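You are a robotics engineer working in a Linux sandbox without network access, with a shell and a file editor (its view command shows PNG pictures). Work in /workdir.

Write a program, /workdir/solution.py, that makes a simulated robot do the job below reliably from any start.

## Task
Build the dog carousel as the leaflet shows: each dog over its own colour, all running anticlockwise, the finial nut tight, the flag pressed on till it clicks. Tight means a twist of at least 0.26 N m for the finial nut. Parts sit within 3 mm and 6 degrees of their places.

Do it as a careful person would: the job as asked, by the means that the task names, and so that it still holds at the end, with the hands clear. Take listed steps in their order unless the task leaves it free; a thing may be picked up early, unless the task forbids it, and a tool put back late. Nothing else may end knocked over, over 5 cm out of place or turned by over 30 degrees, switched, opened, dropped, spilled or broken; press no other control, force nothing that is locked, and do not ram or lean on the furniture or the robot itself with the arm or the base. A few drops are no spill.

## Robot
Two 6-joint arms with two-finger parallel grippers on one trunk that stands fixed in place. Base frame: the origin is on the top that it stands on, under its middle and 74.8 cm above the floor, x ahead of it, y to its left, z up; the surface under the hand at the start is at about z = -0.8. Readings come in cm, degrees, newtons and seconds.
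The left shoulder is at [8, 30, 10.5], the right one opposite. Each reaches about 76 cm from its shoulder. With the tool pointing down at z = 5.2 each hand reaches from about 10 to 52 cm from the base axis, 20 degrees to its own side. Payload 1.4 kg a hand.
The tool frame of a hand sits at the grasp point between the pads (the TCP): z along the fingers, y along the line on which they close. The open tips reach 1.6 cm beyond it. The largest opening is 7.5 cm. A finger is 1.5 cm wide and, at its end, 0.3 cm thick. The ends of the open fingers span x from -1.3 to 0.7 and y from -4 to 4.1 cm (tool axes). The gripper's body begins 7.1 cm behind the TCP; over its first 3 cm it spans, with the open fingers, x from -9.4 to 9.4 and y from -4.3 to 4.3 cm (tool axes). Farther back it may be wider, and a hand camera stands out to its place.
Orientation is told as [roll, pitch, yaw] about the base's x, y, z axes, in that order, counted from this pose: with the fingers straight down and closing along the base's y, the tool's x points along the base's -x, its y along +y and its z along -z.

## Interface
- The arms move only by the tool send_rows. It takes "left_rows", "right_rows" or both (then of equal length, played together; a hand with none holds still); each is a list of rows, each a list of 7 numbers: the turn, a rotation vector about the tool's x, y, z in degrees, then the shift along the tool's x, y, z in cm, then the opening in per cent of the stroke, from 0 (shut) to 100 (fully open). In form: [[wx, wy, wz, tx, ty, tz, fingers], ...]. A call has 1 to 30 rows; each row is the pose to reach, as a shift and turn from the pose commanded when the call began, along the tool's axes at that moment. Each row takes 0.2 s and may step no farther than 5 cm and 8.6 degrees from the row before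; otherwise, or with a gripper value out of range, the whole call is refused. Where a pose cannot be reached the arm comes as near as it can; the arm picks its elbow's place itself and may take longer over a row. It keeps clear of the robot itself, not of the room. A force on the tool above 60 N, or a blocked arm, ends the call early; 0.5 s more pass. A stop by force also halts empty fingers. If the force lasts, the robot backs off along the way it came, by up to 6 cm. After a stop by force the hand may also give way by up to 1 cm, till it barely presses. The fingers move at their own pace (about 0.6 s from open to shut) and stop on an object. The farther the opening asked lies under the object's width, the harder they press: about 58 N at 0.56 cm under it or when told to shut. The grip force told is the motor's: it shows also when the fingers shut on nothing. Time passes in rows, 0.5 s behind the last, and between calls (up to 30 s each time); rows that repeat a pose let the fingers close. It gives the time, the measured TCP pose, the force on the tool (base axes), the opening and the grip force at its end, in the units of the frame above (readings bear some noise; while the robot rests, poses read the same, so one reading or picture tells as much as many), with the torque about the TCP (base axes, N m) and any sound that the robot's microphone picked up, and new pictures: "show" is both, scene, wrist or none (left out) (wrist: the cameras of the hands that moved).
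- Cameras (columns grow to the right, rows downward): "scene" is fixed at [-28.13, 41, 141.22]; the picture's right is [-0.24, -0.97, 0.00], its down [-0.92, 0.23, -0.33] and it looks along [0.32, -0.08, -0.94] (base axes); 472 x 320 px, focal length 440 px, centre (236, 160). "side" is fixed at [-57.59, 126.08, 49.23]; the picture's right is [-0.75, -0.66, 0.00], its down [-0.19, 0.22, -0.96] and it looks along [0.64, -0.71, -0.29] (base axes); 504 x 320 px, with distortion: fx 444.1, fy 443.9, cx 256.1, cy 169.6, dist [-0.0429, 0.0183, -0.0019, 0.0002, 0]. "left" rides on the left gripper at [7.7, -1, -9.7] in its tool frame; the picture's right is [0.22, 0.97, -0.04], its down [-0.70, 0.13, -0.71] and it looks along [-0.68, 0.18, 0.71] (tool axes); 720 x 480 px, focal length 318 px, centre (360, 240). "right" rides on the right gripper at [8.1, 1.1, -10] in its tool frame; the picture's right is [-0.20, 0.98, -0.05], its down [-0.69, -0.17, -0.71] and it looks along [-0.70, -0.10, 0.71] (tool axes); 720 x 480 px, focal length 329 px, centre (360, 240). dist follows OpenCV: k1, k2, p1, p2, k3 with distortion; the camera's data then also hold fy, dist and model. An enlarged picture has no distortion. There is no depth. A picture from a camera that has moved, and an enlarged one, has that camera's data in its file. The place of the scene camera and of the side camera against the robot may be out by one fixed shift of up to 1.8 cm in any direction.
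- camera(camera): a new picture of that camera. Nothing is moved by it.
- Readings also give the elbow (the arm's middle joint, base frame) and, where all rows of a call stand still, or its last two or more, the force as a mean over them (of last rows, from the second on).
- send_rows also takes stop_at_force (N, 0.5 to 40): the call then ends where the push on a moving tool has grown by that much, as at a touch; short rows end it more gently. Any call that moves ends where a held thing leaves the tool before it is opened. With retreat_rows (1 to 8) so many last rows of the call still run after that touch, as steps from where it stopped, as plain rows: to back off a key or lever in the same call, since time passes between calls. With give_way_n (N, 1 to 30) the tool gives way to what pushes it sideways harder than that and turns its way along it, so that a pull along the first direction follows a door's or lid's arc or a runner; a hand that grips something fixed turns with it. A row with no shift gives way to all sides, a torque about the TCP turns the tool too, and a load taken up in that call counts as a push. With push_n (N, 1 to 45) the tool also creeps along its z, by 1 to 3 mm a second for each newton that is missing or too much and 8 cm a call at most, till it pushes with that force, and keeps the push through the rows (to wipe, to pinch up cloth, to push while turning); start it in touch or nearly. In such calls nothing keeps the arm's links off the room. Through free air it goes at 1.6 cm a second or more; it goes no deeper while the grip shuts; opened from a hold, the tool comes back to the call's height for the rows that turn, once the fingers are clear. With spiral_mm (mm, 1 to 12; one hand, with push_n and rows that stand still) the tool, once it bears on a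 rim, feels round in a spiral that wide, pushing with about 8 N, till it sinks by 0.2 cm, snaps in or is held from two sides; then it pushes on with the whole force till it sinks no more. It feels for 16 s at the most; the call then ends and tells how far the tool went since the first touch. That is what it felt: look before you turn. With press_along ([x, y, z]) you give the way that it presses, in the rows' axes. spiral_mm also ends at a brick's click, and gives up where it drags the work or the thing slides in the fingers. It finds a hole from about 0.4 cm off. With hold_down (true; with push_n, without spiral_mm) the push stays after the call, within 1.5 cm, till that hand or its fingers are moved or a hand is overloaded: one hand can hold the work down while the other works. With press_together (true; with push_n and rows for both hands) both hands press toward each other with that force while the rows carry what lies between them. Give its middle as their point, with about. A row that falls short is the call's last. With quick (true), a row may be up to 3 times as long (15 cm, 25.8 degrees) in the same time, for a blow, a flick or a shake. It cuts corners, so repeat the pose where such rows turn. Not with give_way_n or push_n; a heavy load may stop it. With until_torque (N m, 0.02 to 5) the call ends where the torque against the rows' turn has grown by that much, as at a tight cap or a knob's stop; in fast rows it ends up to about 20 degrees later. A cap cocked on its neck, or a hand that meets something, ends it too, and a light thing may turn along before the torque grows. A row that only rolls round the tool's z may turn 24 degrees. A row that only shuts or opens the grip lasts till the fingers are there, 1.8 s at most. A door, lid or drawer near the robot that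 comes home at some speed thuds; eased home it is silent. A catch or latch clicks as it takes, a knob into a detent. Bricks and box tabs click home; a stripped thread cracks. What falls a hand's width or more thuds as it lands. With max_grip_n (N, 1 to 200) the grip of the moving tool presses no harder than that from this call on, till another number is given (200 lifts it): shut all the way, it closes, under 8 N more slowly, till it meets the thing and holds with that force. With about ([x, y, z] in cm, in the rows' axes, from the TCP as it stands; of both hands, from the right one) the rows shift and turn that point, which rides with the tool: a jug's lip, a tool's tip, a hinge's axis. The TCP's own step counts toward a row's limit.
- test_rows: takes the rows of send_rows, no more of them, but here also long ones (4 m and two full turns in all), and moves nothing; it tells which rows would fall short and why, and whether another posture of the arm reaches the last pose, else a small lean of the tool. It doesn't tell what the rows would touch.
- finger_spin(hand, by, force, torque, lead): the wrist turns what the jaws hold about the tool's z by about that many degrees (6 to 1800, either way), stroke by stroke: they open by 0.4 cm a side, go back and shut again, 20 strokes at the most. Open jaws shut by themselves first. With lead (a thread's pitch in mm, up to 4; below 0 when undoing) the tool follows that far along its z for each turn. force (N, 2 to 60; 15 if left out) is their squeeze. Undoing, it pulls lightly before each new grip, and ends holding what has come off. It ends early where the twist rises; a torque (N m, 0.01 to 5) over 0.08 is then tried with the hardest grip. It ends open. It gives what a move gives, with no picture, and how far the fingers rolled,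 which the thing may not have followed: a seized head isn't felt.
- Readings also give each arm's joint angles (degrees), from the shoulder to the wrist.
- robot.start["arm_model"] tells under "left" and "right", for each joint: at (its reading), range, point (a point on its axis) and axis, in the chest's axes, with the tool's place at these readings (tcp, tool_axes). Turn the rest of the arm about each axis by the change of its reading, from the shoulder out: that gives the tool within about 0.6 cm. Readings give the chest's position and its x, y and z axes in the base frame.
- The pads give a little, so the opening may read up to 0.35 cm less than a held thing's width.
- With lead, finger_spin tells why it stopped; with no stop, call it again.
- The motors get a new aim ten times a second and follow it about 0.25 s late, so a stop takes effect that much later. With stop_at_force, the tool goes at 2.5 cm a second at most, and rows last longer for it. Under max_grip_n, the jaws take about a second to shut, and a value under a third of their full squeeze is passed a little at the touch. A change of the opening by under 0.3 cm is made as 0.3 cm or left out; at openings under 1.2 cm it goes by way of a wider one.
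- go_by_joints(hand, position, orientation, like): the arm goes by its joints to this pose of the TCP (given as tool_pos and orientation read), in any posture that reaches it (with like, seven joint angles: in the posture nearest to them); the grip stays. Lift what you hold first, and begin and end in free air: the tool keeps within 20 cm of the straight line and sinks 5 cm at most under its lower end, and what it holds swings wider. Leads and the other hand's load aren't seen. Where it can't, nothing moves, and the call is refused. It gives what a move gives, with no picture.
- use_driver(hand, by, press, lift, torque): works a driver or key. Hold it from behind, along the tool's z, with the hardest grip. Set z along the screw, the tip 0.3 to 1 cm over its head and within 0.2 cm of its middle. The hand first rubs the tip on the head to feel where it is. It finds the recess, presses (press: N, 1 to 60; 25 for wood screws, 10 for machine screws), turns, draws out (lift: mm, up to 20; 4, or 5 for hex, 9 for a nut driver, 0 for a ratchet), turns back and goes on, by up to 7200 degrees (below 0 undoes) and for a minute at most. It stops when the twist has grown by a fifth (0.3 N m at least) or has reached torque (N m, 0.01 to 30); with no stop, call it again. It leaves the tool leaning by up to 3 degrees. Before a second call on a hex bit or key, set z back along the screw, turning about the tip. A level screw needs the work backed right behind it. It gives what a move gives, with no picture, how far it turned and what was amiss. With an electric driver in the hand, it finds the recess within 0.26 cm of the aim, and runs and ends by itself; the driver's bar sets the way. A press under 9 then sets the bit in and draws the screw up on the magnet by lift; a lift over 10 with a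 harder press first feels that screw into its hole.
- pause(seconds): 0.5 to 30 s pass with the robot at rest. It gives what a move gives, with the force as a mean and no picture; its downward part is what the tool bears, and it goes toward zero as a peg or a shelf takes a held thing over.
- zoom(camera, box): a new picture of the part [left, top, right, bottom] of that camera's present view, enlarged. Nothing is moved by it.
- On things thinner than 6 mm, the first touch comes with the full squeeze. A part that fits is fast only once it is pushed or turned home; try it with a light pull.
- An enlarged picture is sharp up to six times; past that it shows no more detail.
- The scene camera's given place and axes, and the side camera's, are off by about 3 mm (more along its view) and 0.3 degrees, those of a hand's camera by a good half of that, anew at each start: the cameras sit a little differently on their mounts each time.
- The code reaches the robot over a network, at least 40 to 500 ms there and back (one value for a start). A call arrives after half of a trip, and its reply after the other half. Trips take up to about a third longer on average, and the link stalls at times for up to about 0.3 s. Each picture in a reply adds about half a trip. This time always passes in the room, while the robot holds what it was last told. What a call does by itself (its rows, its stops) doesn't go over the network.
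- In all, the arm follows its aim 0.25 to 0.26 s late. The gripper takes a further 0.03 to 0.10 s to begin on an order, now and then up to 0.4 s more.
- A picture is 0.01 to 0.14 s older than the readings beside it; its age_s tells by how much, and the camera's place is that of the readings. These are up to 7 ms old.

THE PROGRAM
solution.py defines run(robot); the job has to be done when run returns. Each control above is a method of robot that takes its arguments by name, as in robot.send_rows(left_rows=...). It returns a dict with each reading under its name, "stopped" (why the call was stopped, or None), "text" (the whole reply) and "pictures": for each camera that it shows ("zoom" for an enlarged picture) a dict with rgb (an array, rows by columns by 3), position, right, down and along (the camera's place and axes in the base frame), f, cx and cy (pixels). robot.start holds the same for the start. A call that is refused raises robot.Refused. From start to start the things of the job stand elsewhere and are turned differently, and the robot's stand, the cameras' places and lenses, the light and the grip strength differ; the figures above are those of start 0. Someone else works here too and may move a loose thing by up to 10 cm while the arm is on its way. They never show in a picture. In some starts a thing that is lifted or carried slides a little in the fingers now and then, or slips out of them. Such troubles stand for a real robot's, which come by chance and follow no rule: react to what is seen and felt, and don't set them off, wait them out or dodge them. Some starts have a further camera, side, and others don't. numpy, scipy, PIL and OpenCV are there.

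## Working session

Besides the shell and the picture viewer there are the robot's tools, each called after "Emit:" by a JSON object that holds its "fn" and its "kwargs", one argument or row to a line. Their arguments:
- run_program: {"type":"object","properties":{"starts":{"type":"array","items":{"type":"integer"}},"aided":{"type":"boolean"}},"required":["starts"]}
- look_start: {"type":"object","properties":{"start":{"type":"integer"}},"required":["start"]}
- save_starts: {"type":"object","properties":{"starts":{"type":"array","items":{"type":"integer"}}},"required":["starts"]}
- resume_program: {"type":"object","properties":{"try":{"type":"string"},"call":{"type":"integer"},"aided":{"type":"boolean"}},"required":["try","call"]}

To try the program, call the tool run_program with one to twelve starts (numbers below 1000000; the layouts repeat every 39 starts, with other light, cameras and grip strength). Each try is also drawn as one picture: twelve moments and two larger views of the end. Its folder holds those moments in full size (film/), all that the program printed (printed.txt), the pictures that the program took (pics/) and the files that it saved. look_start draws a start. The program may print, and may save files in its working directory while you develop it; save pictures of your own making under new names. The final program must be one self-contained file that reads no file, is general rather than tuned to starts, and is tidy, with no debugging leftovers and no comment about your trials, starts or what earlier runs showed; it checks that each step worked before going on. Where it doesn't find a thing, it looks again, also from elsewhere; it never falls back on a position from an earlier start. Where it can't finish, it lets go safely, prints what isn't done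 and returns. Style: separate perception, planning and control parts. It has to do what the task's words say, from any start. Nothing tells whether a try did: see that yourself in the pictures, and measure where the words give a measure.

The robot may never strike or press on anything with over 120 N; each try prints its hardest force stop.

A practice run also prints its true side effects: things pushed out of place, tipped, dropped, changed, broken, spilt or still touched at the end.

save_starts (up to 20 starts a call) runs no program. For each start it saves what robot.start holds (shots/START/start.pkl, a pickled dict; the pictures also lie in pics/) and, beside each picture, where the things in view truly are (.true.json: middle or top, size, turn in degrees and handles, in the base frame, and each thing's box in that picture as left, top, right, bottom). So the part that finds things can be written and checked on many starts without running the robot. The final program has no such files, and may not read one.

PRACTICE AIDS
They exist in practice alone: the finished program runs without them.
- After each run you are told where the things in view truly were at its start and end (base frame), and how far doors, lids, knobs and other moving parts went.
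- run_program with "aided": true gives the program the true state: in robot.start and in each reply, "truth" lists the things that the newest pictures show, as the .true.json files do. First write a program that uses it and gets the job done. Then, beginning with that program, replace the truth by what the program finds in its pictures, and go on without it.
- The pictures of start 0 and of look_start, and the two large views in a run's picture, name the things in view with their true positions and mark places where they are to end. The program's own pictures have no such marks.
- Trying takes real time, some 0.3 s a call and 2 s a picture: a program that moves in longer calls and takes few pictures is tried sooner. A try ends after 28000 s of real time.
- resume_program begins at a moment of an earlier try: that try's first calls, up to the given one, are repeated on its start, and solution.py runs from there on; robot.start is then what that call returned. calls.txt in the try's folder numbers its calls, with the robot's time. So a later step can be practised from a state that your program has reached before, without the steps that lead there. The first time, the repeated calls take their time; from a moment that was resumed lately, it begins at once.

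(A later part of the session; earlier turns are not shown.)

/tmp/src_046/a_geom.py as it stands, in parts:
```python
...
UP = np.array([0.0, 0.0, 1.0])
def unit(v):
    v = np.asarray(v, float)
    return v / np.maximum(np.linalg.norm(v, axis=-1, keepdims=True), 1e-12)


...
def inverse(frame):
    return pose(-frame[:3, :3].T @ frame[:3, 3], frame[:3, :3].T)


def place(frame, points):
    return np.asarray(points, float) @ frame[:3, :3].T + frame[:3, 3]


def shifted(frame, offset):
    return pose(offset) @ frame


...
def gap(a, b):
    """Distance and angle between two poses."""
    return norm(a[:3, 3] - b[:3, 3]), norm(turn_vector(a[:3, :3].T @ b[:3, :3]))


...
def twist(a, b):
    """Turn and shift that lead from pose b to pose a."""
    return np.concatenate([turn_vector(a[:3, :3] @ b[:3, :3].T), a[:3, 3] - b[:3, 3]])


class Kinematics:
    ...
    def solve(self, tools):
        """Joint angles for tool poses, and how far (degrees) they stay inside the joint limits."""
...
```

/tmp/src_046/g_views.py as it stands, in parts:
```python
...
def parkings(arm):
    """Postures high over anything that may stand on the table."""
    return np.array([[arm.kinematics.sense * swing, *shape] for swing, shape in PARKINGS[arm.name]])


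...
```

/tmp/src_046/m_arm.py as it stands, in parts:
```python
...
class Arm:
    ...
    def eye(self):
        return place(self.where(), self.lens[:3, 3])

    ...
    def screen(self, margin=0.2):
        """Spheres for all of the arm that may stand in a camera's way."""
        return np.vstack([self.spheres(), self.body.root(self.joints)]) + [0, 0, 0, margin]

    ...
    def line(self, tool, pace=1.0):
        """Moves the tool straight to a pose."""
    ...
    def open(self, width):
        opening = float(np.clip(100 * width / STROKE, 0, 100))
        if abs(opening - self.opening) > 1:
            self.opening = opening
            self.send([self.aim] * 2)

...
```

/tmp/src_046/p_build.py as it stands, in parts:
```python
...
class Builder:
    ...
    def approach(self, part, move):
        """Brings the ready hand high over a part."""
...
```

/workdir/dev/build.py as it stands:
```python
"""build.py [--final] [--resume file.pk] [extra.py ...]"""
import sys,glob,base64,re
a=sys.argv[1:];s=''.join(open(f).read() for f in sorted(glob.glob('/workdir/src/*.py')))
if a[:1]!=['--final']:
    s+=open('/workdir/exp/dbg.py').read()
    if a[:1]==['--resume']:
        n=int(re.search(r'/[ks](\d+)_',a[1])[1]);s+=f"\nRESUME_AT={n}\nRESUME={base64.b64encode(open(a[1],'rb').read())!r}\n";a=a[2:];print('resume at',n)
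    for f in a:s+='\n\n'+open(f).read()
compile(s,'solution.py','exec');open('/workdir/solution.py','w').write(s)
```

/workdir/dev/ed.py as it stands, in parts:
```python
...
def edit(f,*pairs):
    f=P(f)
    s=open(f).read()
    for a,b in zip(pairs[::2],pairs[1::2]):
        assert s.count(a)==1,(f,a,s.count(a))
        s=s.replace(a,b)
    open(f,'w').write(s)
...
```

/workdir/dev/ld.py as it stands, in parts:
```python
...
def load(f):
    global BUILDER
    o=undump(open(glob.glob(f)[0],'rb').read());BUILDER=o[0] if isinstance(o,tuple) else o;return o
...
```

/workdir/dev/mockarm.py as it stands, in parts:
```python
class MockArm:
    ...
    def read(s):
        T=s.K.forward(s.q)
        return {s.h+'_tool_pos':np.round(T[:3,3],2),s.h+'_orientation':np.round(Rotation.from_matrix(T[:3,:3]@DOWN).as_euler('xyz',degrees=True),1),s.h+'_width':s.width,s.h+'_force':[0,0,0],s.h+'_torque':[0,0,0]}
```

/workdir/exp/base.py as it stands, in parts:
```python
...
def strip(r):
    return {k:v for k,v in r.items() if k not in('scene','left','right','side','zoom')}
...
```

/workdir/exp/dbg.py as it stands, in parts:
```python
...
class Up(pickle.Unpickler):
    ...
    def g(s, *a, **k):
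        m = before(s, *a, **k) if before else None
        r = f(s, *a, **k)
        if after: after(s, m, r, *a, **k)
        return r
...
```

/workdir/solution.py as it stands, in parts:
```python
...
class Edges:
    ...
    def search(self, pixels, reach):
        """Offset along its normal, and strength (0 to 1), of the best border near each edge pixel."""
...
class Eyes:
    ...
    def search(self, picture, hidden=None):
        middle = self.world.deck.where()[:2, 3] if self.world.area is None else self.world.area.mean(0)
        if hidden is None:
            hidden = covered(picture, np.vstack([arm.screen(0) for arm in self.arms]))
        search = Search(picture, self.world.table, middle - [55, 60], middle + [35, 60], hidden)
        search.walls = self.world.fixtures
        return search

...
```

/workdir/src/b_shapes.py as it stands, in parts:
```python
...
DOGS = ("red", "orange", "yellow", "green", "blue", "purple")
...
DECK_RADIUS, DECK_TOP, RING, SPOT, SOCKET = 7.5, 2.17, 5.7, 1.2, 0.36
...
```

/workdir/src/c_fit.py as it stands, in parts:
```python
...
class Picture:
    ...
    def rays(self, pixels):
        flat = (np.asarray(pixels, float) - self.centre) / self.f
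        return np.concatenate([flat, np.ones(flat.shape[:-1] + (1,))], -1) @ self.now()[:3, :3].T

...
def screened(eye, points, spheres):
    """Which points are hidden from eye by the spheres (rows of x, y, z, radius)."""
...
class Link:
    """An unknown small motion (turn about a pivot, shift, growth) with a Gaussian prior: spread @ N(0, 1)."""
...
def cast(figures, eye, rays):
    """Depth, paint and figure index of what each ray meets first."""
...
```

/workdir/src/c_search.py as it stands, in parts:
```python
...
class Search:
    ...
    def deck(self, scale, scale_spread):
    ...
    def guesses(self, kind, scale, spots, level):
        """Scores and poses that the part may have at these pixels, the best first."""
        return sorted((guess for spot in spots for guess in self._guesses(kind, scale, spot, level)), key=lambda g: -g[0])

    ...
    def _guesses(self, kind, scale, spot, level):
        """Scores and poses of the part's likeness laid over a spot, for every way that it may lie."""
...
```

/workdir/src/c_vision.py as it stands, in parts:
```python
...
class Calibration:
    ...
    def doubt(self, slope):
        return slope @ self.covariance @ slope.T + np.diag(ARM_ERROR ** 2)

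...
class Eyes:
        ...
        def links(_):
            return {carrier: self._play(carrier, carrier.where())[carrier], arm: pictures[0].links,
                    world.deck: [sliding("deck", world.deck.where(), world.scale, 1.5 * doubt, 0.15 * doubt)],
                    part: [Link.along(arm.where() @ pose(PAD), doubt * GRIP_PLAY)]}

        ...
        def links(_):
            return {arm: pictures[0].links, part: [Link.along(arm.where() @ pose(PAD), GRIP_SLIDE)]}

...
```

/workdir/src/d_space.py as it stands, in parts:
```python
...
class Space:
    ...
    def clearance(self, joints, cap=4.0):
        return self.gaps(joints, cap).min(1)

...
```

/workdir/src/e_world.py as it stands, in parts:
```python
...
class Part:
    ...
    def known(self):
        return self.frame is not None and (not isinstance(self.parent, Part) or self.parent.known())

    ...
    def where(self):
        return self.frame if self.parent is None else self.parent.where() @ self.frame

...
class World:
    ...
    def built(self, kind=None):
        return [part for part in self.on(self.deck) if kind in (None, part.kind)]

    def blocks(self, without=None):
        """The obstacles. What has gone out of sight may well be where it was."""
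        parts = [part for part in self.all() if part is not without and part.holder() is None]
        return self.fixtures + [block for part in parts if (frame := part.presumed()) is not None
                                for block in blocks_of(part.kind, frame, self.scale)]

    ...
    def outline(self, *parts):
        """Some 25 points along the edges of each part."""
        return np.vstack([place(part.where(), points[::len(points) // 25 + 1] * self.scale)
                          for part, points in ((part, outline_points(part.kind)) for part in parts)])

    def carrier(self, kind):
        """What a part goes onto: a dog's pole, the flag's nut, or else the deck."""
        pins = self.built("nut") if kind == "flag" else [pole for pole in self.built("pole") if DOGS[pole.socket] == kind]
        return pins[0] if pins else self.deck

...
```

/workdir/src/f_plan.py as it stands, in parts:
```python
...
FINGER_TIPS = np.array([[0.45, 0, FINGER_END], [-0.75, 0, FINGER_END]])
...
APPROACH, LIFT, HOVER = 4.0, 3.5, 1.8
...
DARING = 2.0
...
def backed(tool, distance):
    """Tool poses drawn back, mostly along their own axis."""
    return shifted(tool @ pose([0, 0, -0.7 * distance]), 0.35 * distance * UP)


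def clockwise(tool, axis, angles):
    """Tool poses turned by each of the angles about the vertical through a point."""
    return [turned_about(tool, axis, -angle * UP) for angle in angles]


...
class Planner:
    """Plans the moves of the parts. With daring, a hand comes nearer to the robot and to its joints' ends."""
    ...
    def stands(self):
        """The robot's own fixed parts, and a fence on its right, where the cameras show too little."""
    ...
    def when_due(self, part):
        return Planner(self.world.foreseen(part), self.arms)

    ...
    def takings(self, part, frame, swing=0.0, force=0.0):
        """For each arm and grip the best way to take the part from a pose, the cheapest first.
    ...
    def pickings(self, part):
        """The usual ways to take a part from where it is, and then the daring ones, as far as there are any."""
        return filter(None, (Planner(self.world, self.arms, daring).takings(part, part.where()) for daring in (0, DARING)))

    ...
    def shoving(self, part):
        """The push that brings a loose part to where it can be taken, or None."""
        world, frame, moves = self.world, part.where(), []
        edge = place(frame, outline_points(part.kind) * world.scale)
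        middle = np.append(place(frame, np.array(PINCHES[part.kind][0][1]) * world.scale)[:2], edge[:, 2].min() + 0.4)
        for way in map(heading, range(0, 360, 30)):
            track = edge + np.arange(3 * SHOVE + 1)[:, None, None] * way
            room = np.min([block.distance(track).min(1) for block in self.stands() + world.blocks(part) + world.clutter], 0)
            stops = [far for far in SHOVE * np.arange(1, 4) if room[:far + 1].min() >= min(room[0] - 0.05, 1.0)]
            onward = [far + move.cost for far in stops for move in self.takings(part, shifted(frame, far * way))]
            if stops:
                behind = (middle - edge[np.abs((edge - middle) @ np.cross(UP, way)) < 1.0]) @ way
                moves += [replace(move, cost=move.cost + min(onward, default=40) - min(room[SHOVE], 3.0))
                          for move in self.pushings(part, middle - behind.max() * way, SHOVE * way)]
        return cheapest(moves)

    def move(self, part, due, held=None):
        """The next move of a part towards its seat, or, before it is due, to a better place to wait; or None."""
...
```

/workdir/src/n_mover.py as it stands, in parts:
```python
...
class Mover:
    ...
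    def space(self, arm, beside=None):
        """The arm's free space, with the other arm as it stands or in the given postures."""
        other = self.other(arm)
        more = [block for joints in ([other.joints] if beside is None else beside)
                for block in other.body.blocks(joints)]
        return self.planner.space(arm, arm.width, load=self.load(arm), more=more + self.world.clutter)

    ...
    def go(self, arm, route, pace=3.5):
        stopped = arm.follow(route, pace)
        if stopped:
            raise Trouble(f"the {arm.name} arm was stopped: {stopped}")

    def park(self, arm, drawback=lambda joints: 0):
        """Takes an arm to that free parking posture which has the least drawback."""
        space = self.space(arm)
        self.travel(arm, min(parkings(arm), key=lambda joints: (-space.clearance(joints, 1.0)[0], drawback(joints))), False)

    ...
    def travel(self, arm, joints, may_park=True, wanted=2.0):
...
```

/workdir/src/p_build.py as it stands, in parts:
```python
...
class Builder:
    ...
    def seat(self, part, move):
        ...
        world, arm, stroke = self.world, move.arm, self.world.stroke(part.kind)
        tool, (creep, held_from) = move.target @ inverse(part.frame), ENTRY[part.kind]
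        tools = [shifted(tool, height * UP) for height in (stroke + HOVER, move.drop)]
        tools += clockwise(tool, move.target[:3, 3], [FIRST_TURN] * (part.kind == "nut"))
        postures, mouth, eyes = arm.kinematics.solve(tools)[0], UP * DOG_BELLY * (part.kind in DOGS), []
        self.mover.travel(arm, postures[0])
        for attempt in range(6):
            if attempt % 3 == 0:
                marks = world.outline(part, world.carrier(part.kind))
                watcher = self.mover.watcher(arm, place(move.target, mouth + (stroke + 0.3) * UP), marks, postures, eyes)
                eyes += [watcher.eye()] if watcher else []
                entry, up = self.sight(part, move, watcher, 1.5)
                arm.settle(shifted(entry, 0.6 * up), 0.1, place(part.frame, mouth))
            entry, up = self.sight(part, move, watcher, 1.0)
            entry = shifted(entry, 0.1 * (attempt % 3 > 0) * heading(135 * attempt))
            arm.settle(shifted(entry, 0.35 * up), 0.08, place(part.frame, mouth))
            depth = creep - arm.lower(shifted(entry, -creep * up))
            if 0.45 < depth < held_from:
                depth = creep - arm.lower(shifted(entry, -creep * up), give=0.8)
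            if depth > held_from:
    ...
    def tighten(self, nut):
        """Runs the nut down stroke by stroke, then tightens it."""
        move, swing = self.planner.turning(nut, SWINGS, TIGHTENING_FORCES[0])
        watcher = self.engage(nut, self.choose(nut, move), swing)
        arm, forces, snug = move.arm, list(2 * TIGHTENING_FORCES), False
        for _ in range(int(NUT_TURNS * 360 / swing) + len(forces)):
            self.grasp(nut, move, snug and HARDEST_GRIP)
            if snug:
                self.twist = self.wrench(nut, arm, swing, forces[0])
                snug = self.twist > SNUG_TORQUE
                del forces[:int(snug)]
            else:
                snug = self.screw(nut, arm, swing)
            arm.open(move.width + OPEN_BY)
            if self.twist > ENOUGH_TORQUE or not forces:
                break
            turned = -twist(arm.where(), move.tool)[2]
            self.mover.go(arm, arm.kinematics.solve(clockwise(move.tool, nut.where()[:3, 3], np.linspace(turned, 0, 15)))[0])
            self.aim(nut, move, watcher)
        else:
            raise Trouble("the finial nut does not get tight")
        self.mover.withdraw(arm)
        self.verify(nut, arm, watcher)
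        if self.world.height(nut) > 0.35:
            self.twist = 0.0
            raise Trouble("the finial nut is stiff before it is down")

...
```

```bash
cd /workdir && export OMP_NUM_THREADS=1 && dev/mvs runs/050_start88 1540 1545 | cut -c1-150; dev/mvs runs/046_start58 1493 1497 | cut -c1-150; grep -n "def parkings" -A8 src/*.py | cut -c1-170; cat > /tmp/t6.py <<'E'
exec(open('/workdir/dev/ld.py').read())
for d,ns in(('050_start88',(1543,1544)),('046_start58',(1494,1495))):
    L=pickle.load(open(f'/workdir/runs/{d}/calls.pkl','rb'))
    last=None
    for k,name,kw,r in L:
        if k in ns:
            if k==ns[0]:print(' before',last['left_joint angles'],last['right_joint angles'],last['time_s'])
            print(d,k,name,{a:len(b) for a,b in kw.items()},r['left_joint angles'],r['right_joint angles'],r['time_s'],r['left_elbow'])
        if 'left_joint angles' in r:last=r
E
python3 /tmp/t6.py
```

```text
1540 r 1 at [30.85 -29.31 34.77] trail [.24 .13 -.46] err F [2.8 -1. 2.9] w 1.46
1541 l 12 at [23.88 17. 14.32] trail [.42 -.15 -.07] err F [2.4 -.5 3.] w 1.5
1543 l 29 at [13.86 71.37 34.29] trail [-.61 .03 -.96] err F [-.2 -6.2 -6.6] w 1.5
1545 l 2 at [13.99 71.39 34.26] trail [-.13 -.02 .03] err F [.3 -.4 -.2] w 3.2
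1493 l 2 at [23.86 21.66 17.03] trail [.38 -.39 -.21] err F [1.1 -.4 1.4] w 3.25
1494 l 18 at [55.28 16.44 9.12] trail [.77 -.27 -.45] err F [-6.5 3. -.1] w 3.25
1496 l 7 at [55.71 17.83 9.78] trail [.11 -.01 1.02] err F [-6. 1.8 -3.3] w 3.25
src/g_views.py:12:def parkings(arm):
src/g_views.py-13-    """Postures high over anything that may stand on the table."""
src/g_views.py-14-    return np.array([[arm.kinematics.sense * swing, *shape] for swing, shape in PARKINGS[arm.name]])
src/g_views.py-15-
src/g_views.py-16-
src/g_views.py-17-def postures(arm, point, count=12000):
src/g_views.py-18-    """Random joint angles with which the arm's camera sees a point past its fingers, and the camera's poses."""
src/g_views.py-19-    swing = arm.kinematics.sense * bearing(point - arm.kinematics.base)
src/g_views.py-20-    joints = np.random.default_rng(0).uniform([swing - 55, -45, 35, -20, 35, -108], [swing + 55, 65, 145, 85, 145, 108],
 before [44.0, -34.2, 0.0, 130.1, 54.6, 84.1, -59.0] [-0.3, -25.2, 0.0, 85.0, 70.0, 89.8, 0.0] 2403.0
050_start88 1543 send_rows {'left_rows': 29} [-79.0, 23.0, 0.0, 31.1, 82.5, 91.0, -0.1] [-0.3, -25.2, 0.0, 85.0, 70.0, 89.8, 0.0] 2439.6 [8.39, 42.1, 34.8]
050_start88 1544 go_by_joints {'hand': 4, 'position': 3, 'like': 7, 'orientation': 3} [-78.9, 23.0, 0.0, 31.3, 82.3, 90.9, -0.1] [-0.3, -25.2, 0.0, 85.0, 70.0, 89.8, 0.0] 2440.5 [8.39, 42.1, 34.8]
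 before [25.8, -31.3, 0.0, 122.6, 60.9, 88.2, -14.0] [0.3, -24.7, 0.0, 85.2, 70.0, 90.1, 0.0] 2731.9
046_start58 1494 send_rows {'left_rows': 18} [22.5, 56.7, 0.0, 33.7, 77.8, 127.3, 67.3] [0.3, -24.7, 0.0, 85.2, 70.0, 90.1, 0.0] 2736.4 [28.19, 20.8, 25.0]
046_start58 1495 go_by_joints {'hand': 4, 'position': 3, 'like': 7, 'orientation': 3} [22.5, 56.7, 0.0, 33.9, 77.7, 127.3, 67.2] [0.3, -24.7, 0.0, 85.2, 70.0, 90.1, 0.0] 2737.6 [28.19, 20.8, 25.0]
```

```bash
cd /workdir && python3 dev/build.py --final && wc solution.py && sed -n 1,40p solution.py && python3 - <<'E'
import ast,re,collections
s=open('solution.py').read();t=ast.parse(s)
use=collections.Counter([n.id for n in ast.walk(t) if isinstance(n,ast.Name) and isinstance(n.ctx,ast.Load)]+[n.attr for n in ast.walk(t) if isinstance(n,ast.Attribute) and isinstance(n.ctx,ast.Load)])
defs=[n.name for n in ast.walk(t) if isinstance(n,(ast.FunctionDef,ast.ClassDef))]+[n.id for n in ast.walk(t) if isinstance(n,ast.Name) and isinstance(n.ctx,ast.Store)]+[n.attr for n in ast.walk(t) if isinstance(n,ast.Attribute) and isinstance(n.ctx,ast.Store)]+[a.asname or a.name for n in ast.walk(t) if isinstance(n,(ast.Import,ast.ImportFrom)) for a in n.names]
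print('unused',sorted({d for d in defs if not use[d]}))
for f in ast.walk(t):
    if isinstance(f,ast.FunctionDef):
        u={n.id for n in ast.walk(f) if isinstance(n,ast.Name) and isinstance(n.ctx,ast.Load)}
        x=[a.arg for a in f.args.args if a.arg not in u and a.arg!='self']+[n.id for n in ast.walk(f) if isinstance(n,ast.Name) and isinstance(n.ctx,ast.Store) and n.id not in u and n.id!='_']
        if x:print(f.name,x)
L=[len(l) for l in s.split('\n')];print(max(L),sum(l>120 for l in L),sum(l>125 for l in L))
print([ (i+1,l.strip()[:90]) for i,l in enumerate(s.split('\n')) if re.search(r'\btruth\b|\btrial|debug|TODO|\bopen\(["f]|pickle|print\(|starts\b|earlier run|sleep',l)])
E
grep -n "^# [A-Z]" solution.py
```

```text
  3190  19414 168387 solution.py
"""Builds the dog carousel with two soft arms, guided by the scene and hand cameras."""
import collections
import contextlib
import copy
import functools
import itertools
import math
import re
from dataclasses import dataclass, field, replace

import cv2
import numpy as np
from scipy import ndimage, optimize
from scipy.spatial.transform import Rotation

# ======================================================================================
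# Geometry (lengths in cm, angles in degrees, poses as 4 x 4 matrices in the base frame)
# ======================================================================================

UP = np.array([0.0, 0.0, 1.0])


def unit(v):
    v = np.asarray(v, float)
    return v / np.maximum(np.linalg.norm(v, axis=-1, keepdims=True), 1e-12)


def norm(v):
    return float(np.linalg.norm(v))


def wrap(angle):
    return (angle + 180.0) % 360.0 - 180.0


def bearing(v):
    return math.degrees(math.atan2(v[1], v[0]))


def heading(angle):
unused ['_', '__init__', 'd0', 'd1', 'optimize']
__init__ ['d0', 'd1']
approach ['part']
links ['_']
links ['_']
130 30 5
[(228, '"""A turned surface: (radius, height, paint of the band that starts here), outside on the '), (2849, 'print(f"Trying again: {trouble}")'), (3187, 'print(f"Giving up: {trouble}")'), (3190, 'print("Not done: " + ", ".join(undone) if undone else "The carousel is built.")')]
17:# Geometry (lengths in cm, angles in degrees, poses as 4 x 4 matrices in the base frame)
193:# Perception: what the parts look like (sizes at scale 1; the kit's own scale is measured)
409:# Perception: fitting the shapes to pictures
821:# Perception: searching the table
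1078:# Perception: taking pictures and measuring with them
1471:# Planning: free space
1736:# Planning: what is known about the work
1882:# Planning: how to take a part and where to bring it
2229:# Planning: from where to look
2308:# Control: one arm
2500:# Control: both arms on their ways
2624:# Control: looking round
2776:# Control: the job
```

```bash
cd /workdir && awk 'length>120{print FILENAME":"FNR": "$0}' src/*.py | sed 's#src/##'; grep -n "optimize" src/*.py dev/*.py exp/dbg.py | cut -c1-80 | head -5; grep -n "approach(" src/*.py; grep -n "def \|^class " src/c_search.py; grep -n "lowest\b" src/f_plan.py | head -2
```

```text
c_fit.py:78:         self.screen = None if screen is None else np.column_stack([place(inverse(self.frame), screen[:, :3]), screen[:, 3]])
c_fit.py:228:     return {paint: colours[paints == paint][::count // 300 + 1] for paint, count in enumerate(np.bincount(paints)) if count > 20}
c_fit.py:253:         (d0, p0, o0), (d1, p1, o1) = (cast(figures, eye, picture.rays(pixels[keep] + s * apart * normal)) for s in (-1, 1))
c_fit.py:254:         front = np.maximum(*(cast(figures, eye, picture.rays(pixels[keep] + s * apart * normal))[0] for s in (-0.4, 0.4)))
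c_search.py:87:         self.likeness = functools.cache(lambda name: np.float32(picture.palette.likeness(PAINT[name], *self.colours, dull)))
c_search.py:184:         near = [spot for spot in spots if last is not None and norm(self.picture.on_level(spot, level)[:2] - last[:2, 3]) < 13]
c_search.py:189:         return sorted((guess for spot in spots for guess in self._guesses(kind, scale, spot, level)), key=lambda g: -g[0])
c_search.py:236:         window = functools.cache(lambda name: cv2.remap(self.likeness(name), grid, None, 1) * (taken & alike(name) == 0))
c_vision.py:40:         gain = self.covariance @ slope.T @ np.linalg.inv(self.doubt(slope) + np.linalg.inv(information + 1e-3 * np.eye(6)))
c_vision.py:102:         return {part: Figure(part.kind, part.where(), self.world.scale, links.get(part.parent, []) + links.get(part, []),
c_vision.py:179:         picture.frame, picture.links = tool @ arm.lens, [Link(tool[:3, 3], np.linalg.cholesky(1.5 * calibration.doubt(slope)))]
c_vision.py:257:         found = self.search(picture).guesses(part.kind, world.scale, [spot], world.table + on_deck * DECK_TOP * world.scale)
e_world.py:116:         pins = self.built("nut") if kind == "flag" else [pole for pole in self.built("pole") if DOGS[pole.socket] == kind]
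f_plan.py:109:     times = sum(np.exp(-((tools - failed) ** 2 * [4, 4, 4, 0.02]).sum((1, 2))) for other, failed in part.failures if other is arm)
f_plan.py:129:         roots = [Block.post(pose(other.kinematics.base), 5.5 + ARM_GAP, 0, 20) for other in self.arms if other is not arm]
f_plan.py:156:         """The loose parts that a hand can take now, and that lie on the deck or get out of reach as the carousel grows."""
f_plan.py:159:             if part.parent is None and part.known() and world.deck.known() and gap(part.frame, world.deck.frame)[0] < 18:
f_plan.py:193:         return filter(None, (Planner(self.world, self.arms, daring).takings(part, part.where()) for daring in (0, DARING)))
f_plan.py:246:         targets = np.array([shifted(t, max(self.world.table + 0.1 - place(t, tips)[:, 2].min(), 0) * UP) for t in targets])
f_plan.py:330:             room = np.min([block.distance(track).min(1) for block in self.stands() + world.blocks(part) + world.clutter], 0)
m_arm.py:174:         dense = np.vstack([np.linspace(a, b, int(np.abs(b - a).max() / 2) + 2) for a, b in zip(waypoints, waypoints[1:])])
m_arm.py:176:         shift, swing = (np.sqrt((np.diff(part, axis=0) ** 2).sum((1, 2))) for part in (tools[:, :3, 3:], tools[:, :3, :3]))
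n_mover.py:47:         self.travel(arm, min(parkings(arm), key=lambda joints: (-space.clearance(joints, 1.0)[0], drawback(joints))), False)
o_scout.py:36:                 self.mover.park(arm, lambda joints: screened(eye, spots, arm.body.balls(joints, arm.width, ARM_BLUR)).sum())
o_scout.py:116:             near = sorted(pictures, key=lambda picture: unit(picture.frame[:3, 3] - dog.where()[:3, 3]) @ dog.where()[:3, 1])
p_build.py:20: MISHAPS = (Trouble, ValueError, IndexError, cv2.error)  # the latter ones: a picture with too little in it to reckon with
p_build.py:260:                 watcher = self.mover.watcher(arm, place(move.target, mouth + (stroke + 0.3) * UP), marks, postures, eyes)
p_build.py:281:         arm.line(backed(arm.where(), APPROACH) if part.kind == "flag" else shifted(entry, max(HOVER, 4.5 - stroke) * up), 1.5)
p_build.py:370:             self.mover.go(arm, arm.kinematics.solve(clockwise(move.tool, nut.where()[:3, 3], np.linspace(turned, 0, 15)))[0])
p_build.py:399:         tips, foot = place(move.tool, FINGER_TIPS), place(move.tool @ move.hold, (CAP_HEIGHT * self.world.scale + 0.5) * UP)
src/a_geom.py:13:from scipy import ndimage, optimize
dev/guard2.py:15:    x0=np.concatenate([[7,4,0],np.array([[0,0,0,1],[-8,3,-6,2],
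dev/t6.py:15:    r=optimize.least_squares(res,np.zeros(18),args=(np.array(use),)
dev/u4.py:18:        r=optimize.least_squares(lambda z:np.r_[np.concatenate([w@t
dev/u7.py:14:    r0=optimize.least_squares(lambda p:run([p[0],0,0,1]),[.3]);r=op
src/p_build.py:151:    def approach(self, part, move):
src/p_build.py:189:        self.approach(part, move)
src/p_build.py:206:        self.approach(part, move)
src/p_build.py:300:        self.approach(part, move)
7:class Plan:
10:    def __init__(self, picture, low, high, cell):
14:    def lay(self, image, z):
20:    def point(self, index, z):
23:    def fetched(self, layer, offset):
28:    def blurred(self, layer, width):
31:    def peaks(self, scores, angles, z, count):
43:def disc(radius):
47:def stitched(whole, tiles, factor):
61:def rack_figures(frame, scale, links, holes):
66:def alike(name):
68:    def near(a, b):
76:class Search:
79:    def __init__(self, picture, table, low, high, hidden=None):
91:    def like(self, name):
95:    def take(self, figures):
109:    def deck(self, scale, scale_spread):
122:    def leaflets(self, deck):
145:    def clutter(self):
154:    def _table_like(self):
159:    def _bands(self):
165:    def rack(self, scale, holes):
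181:    def part(self, kind, scale, level, shunned=(), last=None):
187:    def guesses(self, kind, scale, spots, level):
191:    def _best(self, kind, scale, spots, level):
203:    def _open(self, point):
209:    def _spots(self, kind, level, shunned):
214:        def blurred(layer, share):
228:    def _guesses(self, kind, scale, spot, level):
239:        def amount(name, mask):
72:        lowest = max(floor + 0.12 + abs(closing[2]) * (width + OPEN_BY + 0.5) / 2, point[2] - 0.6)
76:            tool = shifted(tool, UP * max(lowest - place(tool, FINGER_TIPS)[:, 2].min(), 0))
```

```bash
cd /workdir && rm -rf /tmp/src_050 && cp -r src /tmp/src_050 && python3 - <<'E'
exec(open('dev/ed.py').read())
edit('a_geom.py','from scipy import ndimage, optimize','from scipy import ndimage')
edit('c_fit.py',
'''        self.screen = None if screen is None else np.column_stack([place(inverse(self.frame), screen[:, :3]), screen[:, 3]])
''','''        self.screen = screen
        if screen is not None:
            self.screen = np.column_stack([place(inverse(self.frame), screen[:, :3]), screen[:, 3]])
''',
'''[::count // 300 + 1] for paint, count''','''[::count // 300 + 1]
            for paint, count''',
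'''        (d0, p0, o0), (d1, p1, o1) = (cast(figures, eye, picture.rays(pixels[keep] + s * apart * normal)) for s in (-1, 1))
        front = np.maximum(*(cast(figures, eye, picture.rays(pixels[keep] + s * apart * normal))[0] for s in (-0.4, 0.4)))
''','''        (_, p0, o0), (d0, _, _), (d1, _, _), (_, p1, o1) = (
            cast(figures, eye, picture.rays(pixels[keep] + side * apart * normal)) for side in (-1, -0.4, 0.4, 1))
        front = np.maximum(d0, d1)
''')
edit('c_search.py',
'''functools.cache(lambda name: np.float32(''','''functools.cache(
            lambda name: np.float32(''',
'''[spot for spot in spots if last is not None''','''[spot for spot in spots
                if last is not None''',
'''        return sorted((guess for spot in spots for guess in self._guesses(kind, scale, spot, level)), key=lambda g: -g[0])
''','''        found = [guess for spot in spots for guess in self._guesses(kind, scale, spot, level)]
        return sorted(found, key=lambda guess: -guess[0])
''',
'''functools.cache(lambda name: cv2.remap(''','''functools.cache(
            lambda name: cv2.remap(''')
edit('c_vision.py',
'''        gain = self.covariance @ slope.T @ np.linalg.inv(self.doubt(slope) + np.linalg.inv(information + 1e-3 * np.eye(6)))
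''','''        noise = np.linalg.inv(information + 1e-3 * np.eye(6))
        gain = self.covariance @ slope.T @ np.linalg.inv(self.doubt(slope) + noise)
''',
'''self.world.scale, links.get(part.parent, []) + links.get(part, []),
                             part in links''','''self.world.scale,
                             links.get(part.parent, []) + links.get(part, []), part in links''',
'''        picture.frame, picture.links = tool @ arm.lens, [Link(tool[:3, 3], np''','''        picture.frame = tool @ arm.lens
        picture.links = [Link(tool[:3, 3], np''',
'''        found = self.search(picture).guesses(part.kind, world.scale, [spot], world.table + on_deck * DECK_TOP * world.scale)
''','''        level = world.table + on_deck * DECK_TOP * world.scale
        found = self.search(picture).guesses(part.kind, world.scale, [spot], level)
''')
edit('e_world.py','''        pins = self.built("nut") if kind == "flag" else [pole for pole in self.built("pole") if DOGS[pole.socket] == kind]
''','''        poles = [pole for pole in self.built("pole") if DOGS[pole.socket] == kind]
        pins = self.built("nut") if kind == "flag" else poles
''')
edit('f_plan.py',
'''.sum((1, 2))) for other, failed''','''.sum((1, 2)))
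                for other, failed''',
'''0, 20) for other in self.arms''','''0, 20)
                 for other in self.arms''',
'''"""The loose parts that a hand can take now, and that lie on the deck or get out of reach as the carousel grows."""''',
'''"""The loose parts within reach that lie on the deck, or that get out of reach as the carousel grows."""''',
'''            if part.parent is None and part.known() and world.deck.known() and gap(part.frame, world.deck.frame)[0] < 18:
                in_the_way = gap(part.frame, world.deck.frame)[0] < DECK_RADIUS
                if (in_the_way or not self.when_due(part).takings(part, part.frame)) and any(self.pickings(part)):
''','''            if part.parent is None and part.known() and world.deck.known():
                far = gap(part.frame, world.deck.frame)[0]
                hemmed_in = far < DECK_RADIUS or far < 18 and not self.when_due(part).takings(part, part.frame)
                if hemmed_in and any(self.pickings(part)):
''',
'''        return filter(None, (Planner(self.world, self.arms, daring).takings(part, part.where()) for daring in (0, DARING)))
''','''        planners = (Planner(self.world, self.arms, daring) for daring in (0, DARING))
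        return filter(None, (planner.takings(part, part.where()) for planner in planners))
''',
'''.min(), 0) * UP) for t in targets])''','''.min(), 0) * UP)
                            for t in targets])''',
'''        for way in map(heading, range(0, 360, 30)):
''','''        blocks = self.stands() + world.blocks(part) + world.clutter
        for way in map(heading, range(0, 360, 30)):
''',
'''.min(1) for block in self.stands() + world.blocks(part) + world.clutter], 0)''','''.min(1) for block in blocks], 0)''')
edit('m_arm.py','''/ 2) + 2) for a, b in zip(waypoints''','''/ 2) + 2)
                           for a, b in zip(waypoints''',
'''.sum((1, 2))) for part in (tools''','''.sum((1, 2)))
                        for part in (tools''')
edit('n_mover.py','''        self.travel(arm, min(parkings(arm), key=lambda joints: (-space.clearance(joints, 1.0)[0], drawback(joints))), False)
''','''        parking = min(parkings(arm), key=lambda joints: (-space.clearance(joints, 1.0)[0], drawback(joints)))
        self.travel(arm, parking, False)
''')
edit('o_scout.py','''                self.mover.park(arm, lambda joints: screened(''','''                self.mover.park(
                    arm, lambda joints: screened(''',
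'''            near = sorted(pictures, key=lambda picture: unit(picture.frame[:3, 3] - dog.where()[:3, 3]) @ dog.where()[:3, 1])
''','''            _, inwards, _, spot = dog.where()[:3].T
            near = sorted(pictures, key=lambda picture: unit(picture.frame[:3, 3] - spot) @ inwards)
''')
edit('p_build.py','''# the latter ones: a picture with too little in it to reckon with''','''# the latter ones: a picture with too little in it''',
'''    def approach(self, part, move):
        """Brings the ready hand high over a part."""''','''    def approach(self, move):
        """Brings the ready hand high over the place where a move begins."""''',
'''                marks = world.outline(part, world.carrier(part.kind))
                watcher = self.mover.watcher(arm, place(move.target, mouth + (stroke + 0.3) * UP), marks, postures, eyes)
''','''                marks = world.outline(part, world.carrier(part.kind))
                meeting = place(move.target, mouth + (stroke + 0.3) * UP)
                watcher = self.mover.watcher(arm, meeting, marks, postures, eyes)
''',
'''        arm.line(backed(arm.where(), APPROACH) if part.kind == "flag" else shifted(entry, max(HOVER, 4.5 - stroke) * up), 1.5)
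''','''        above = shifted(entry, max(HOVER, 4.5 - stroke) * up)
        arm.line(backed(arm.where(), APPROACH) if part.kind == "flag" else above, 1.5)
''',
'''            turned = -twist(arm.where(), move.tool)[2]
            self.mover.go(arm, arm.kinematics.solve(clockwise(move.tool, nut.where()[:3, 3], np.linspace(turned, 0, 15)))[0])
''','''            back = np.linspace(-twist(arm.where(), move.tool)[2], 0, 15)
            self.mover.go(arm, arm.kinematics.solve(clockwise(move.tool, nut.where()[:3, 3], back))[0])
''',
'''        tips, foot = place(move.tool, FINGER_TIPS), place(move.tool @ move.hold''','''        tips = place(move.tool, FINGER_TIPS)
        foot = place(move.tool @ move.hold''')
s=open('src/p_build.py').read().replace('self.approach(part, move)','self.approach(move)');open('src/p_build.py','w').write(s)
E
awk 'length>120' src/*.py | wc -l; export OMP_NUM_THREADS=1; tail -8 dev/mock.py | cut -c1-200; timeout 560 python3 dev/mock.py 3 2>&1 | grep -E "Trying|Giving|Traceback|Error|Not done|built|HIT" | sort | uniq -c | head
```

```text
0
        else:f.frame=levelled(f.frame,s.z)
    def send_rows(s,left_rows=None,right_rows=None,**k):
        return s.reply(''.join(s.A[h].rows(r,s.step) for h,r in(('left',left_rows),('right',right_rows)) if r))
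if __name__=='__main__':
    n=int(sys.argv[1]);OUT=f'/workdir/m/{n}/';shutil.rmtree(OUT,True);os.makedirs(OUT)
    exec(compile(open('/workdir/exp/dbg.py').read(),'/workdir/exp/dbg.py','exec'))
    for f in sys.argv[2:]:exec(compile(open(f).read(),f,'exec'))
    run(Mock(n))
```

```bash
cd /workdir && dev/lg m/3 'ADVANCE|TROUBLE|HIT|Error' 60 | awk '{$2="";print}' | xargs | cut -c1-900; grep -c Traceback m/3/log.txt; python3 dev/build.py --final; cp solution.py dev/final_a.py; rm -f runs/050_*/k*.pk; rm -rf runs/048_*/pics runs/048_*/o*.jpg m/3
```

```text
93 ADVANCE foot 147 ADVANCE foot deck 147 ADVANCE column 199 ADVANCE column deck 199 ADVANCE pole rack 246 ADVANCE pole deck 246 ADVANCE pole rack 293 ADVANCE pole deck 293 ADVANCE pole rack 343 ADVANCE pole deck 343 ADVANCE pole rack 394 ADVANCE pole deck 394 ADVANCE pole rack 449 ADVANCE pole deck 449 ADVANCE pole rack 494 ADVANCE pole deck 494 ADVANCE blue 543 ADVANCE blue deck 543 ADVANCE green 596 ADVANCE green deck 596 ADVANCE yellow 624 ADVANCE yellow 669 ADVANCE yellow deck 669 ADVANCE orange 695 ADVANCE orange 743 ADVANCE orange deck 743 ADVANCE red 804 ADVANCE red deck 804 ADVANCE purple 858 ADVANCE purple deck 858 ADVANCE trim 877 ADVANCE ceiling 928 ADVANCE ceiling deck 928 ADVANCE roof 980 ADVANCE roof deck 980 ADVANCE nut 1020 HIT roof -.40 1027 TROUBLE the nut is not seen in its place 1027 ADVANCE nut deck 1130 TROUBLE the nut is not to be found 1130 ADVANCE nut 1223 TROUB
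0
```

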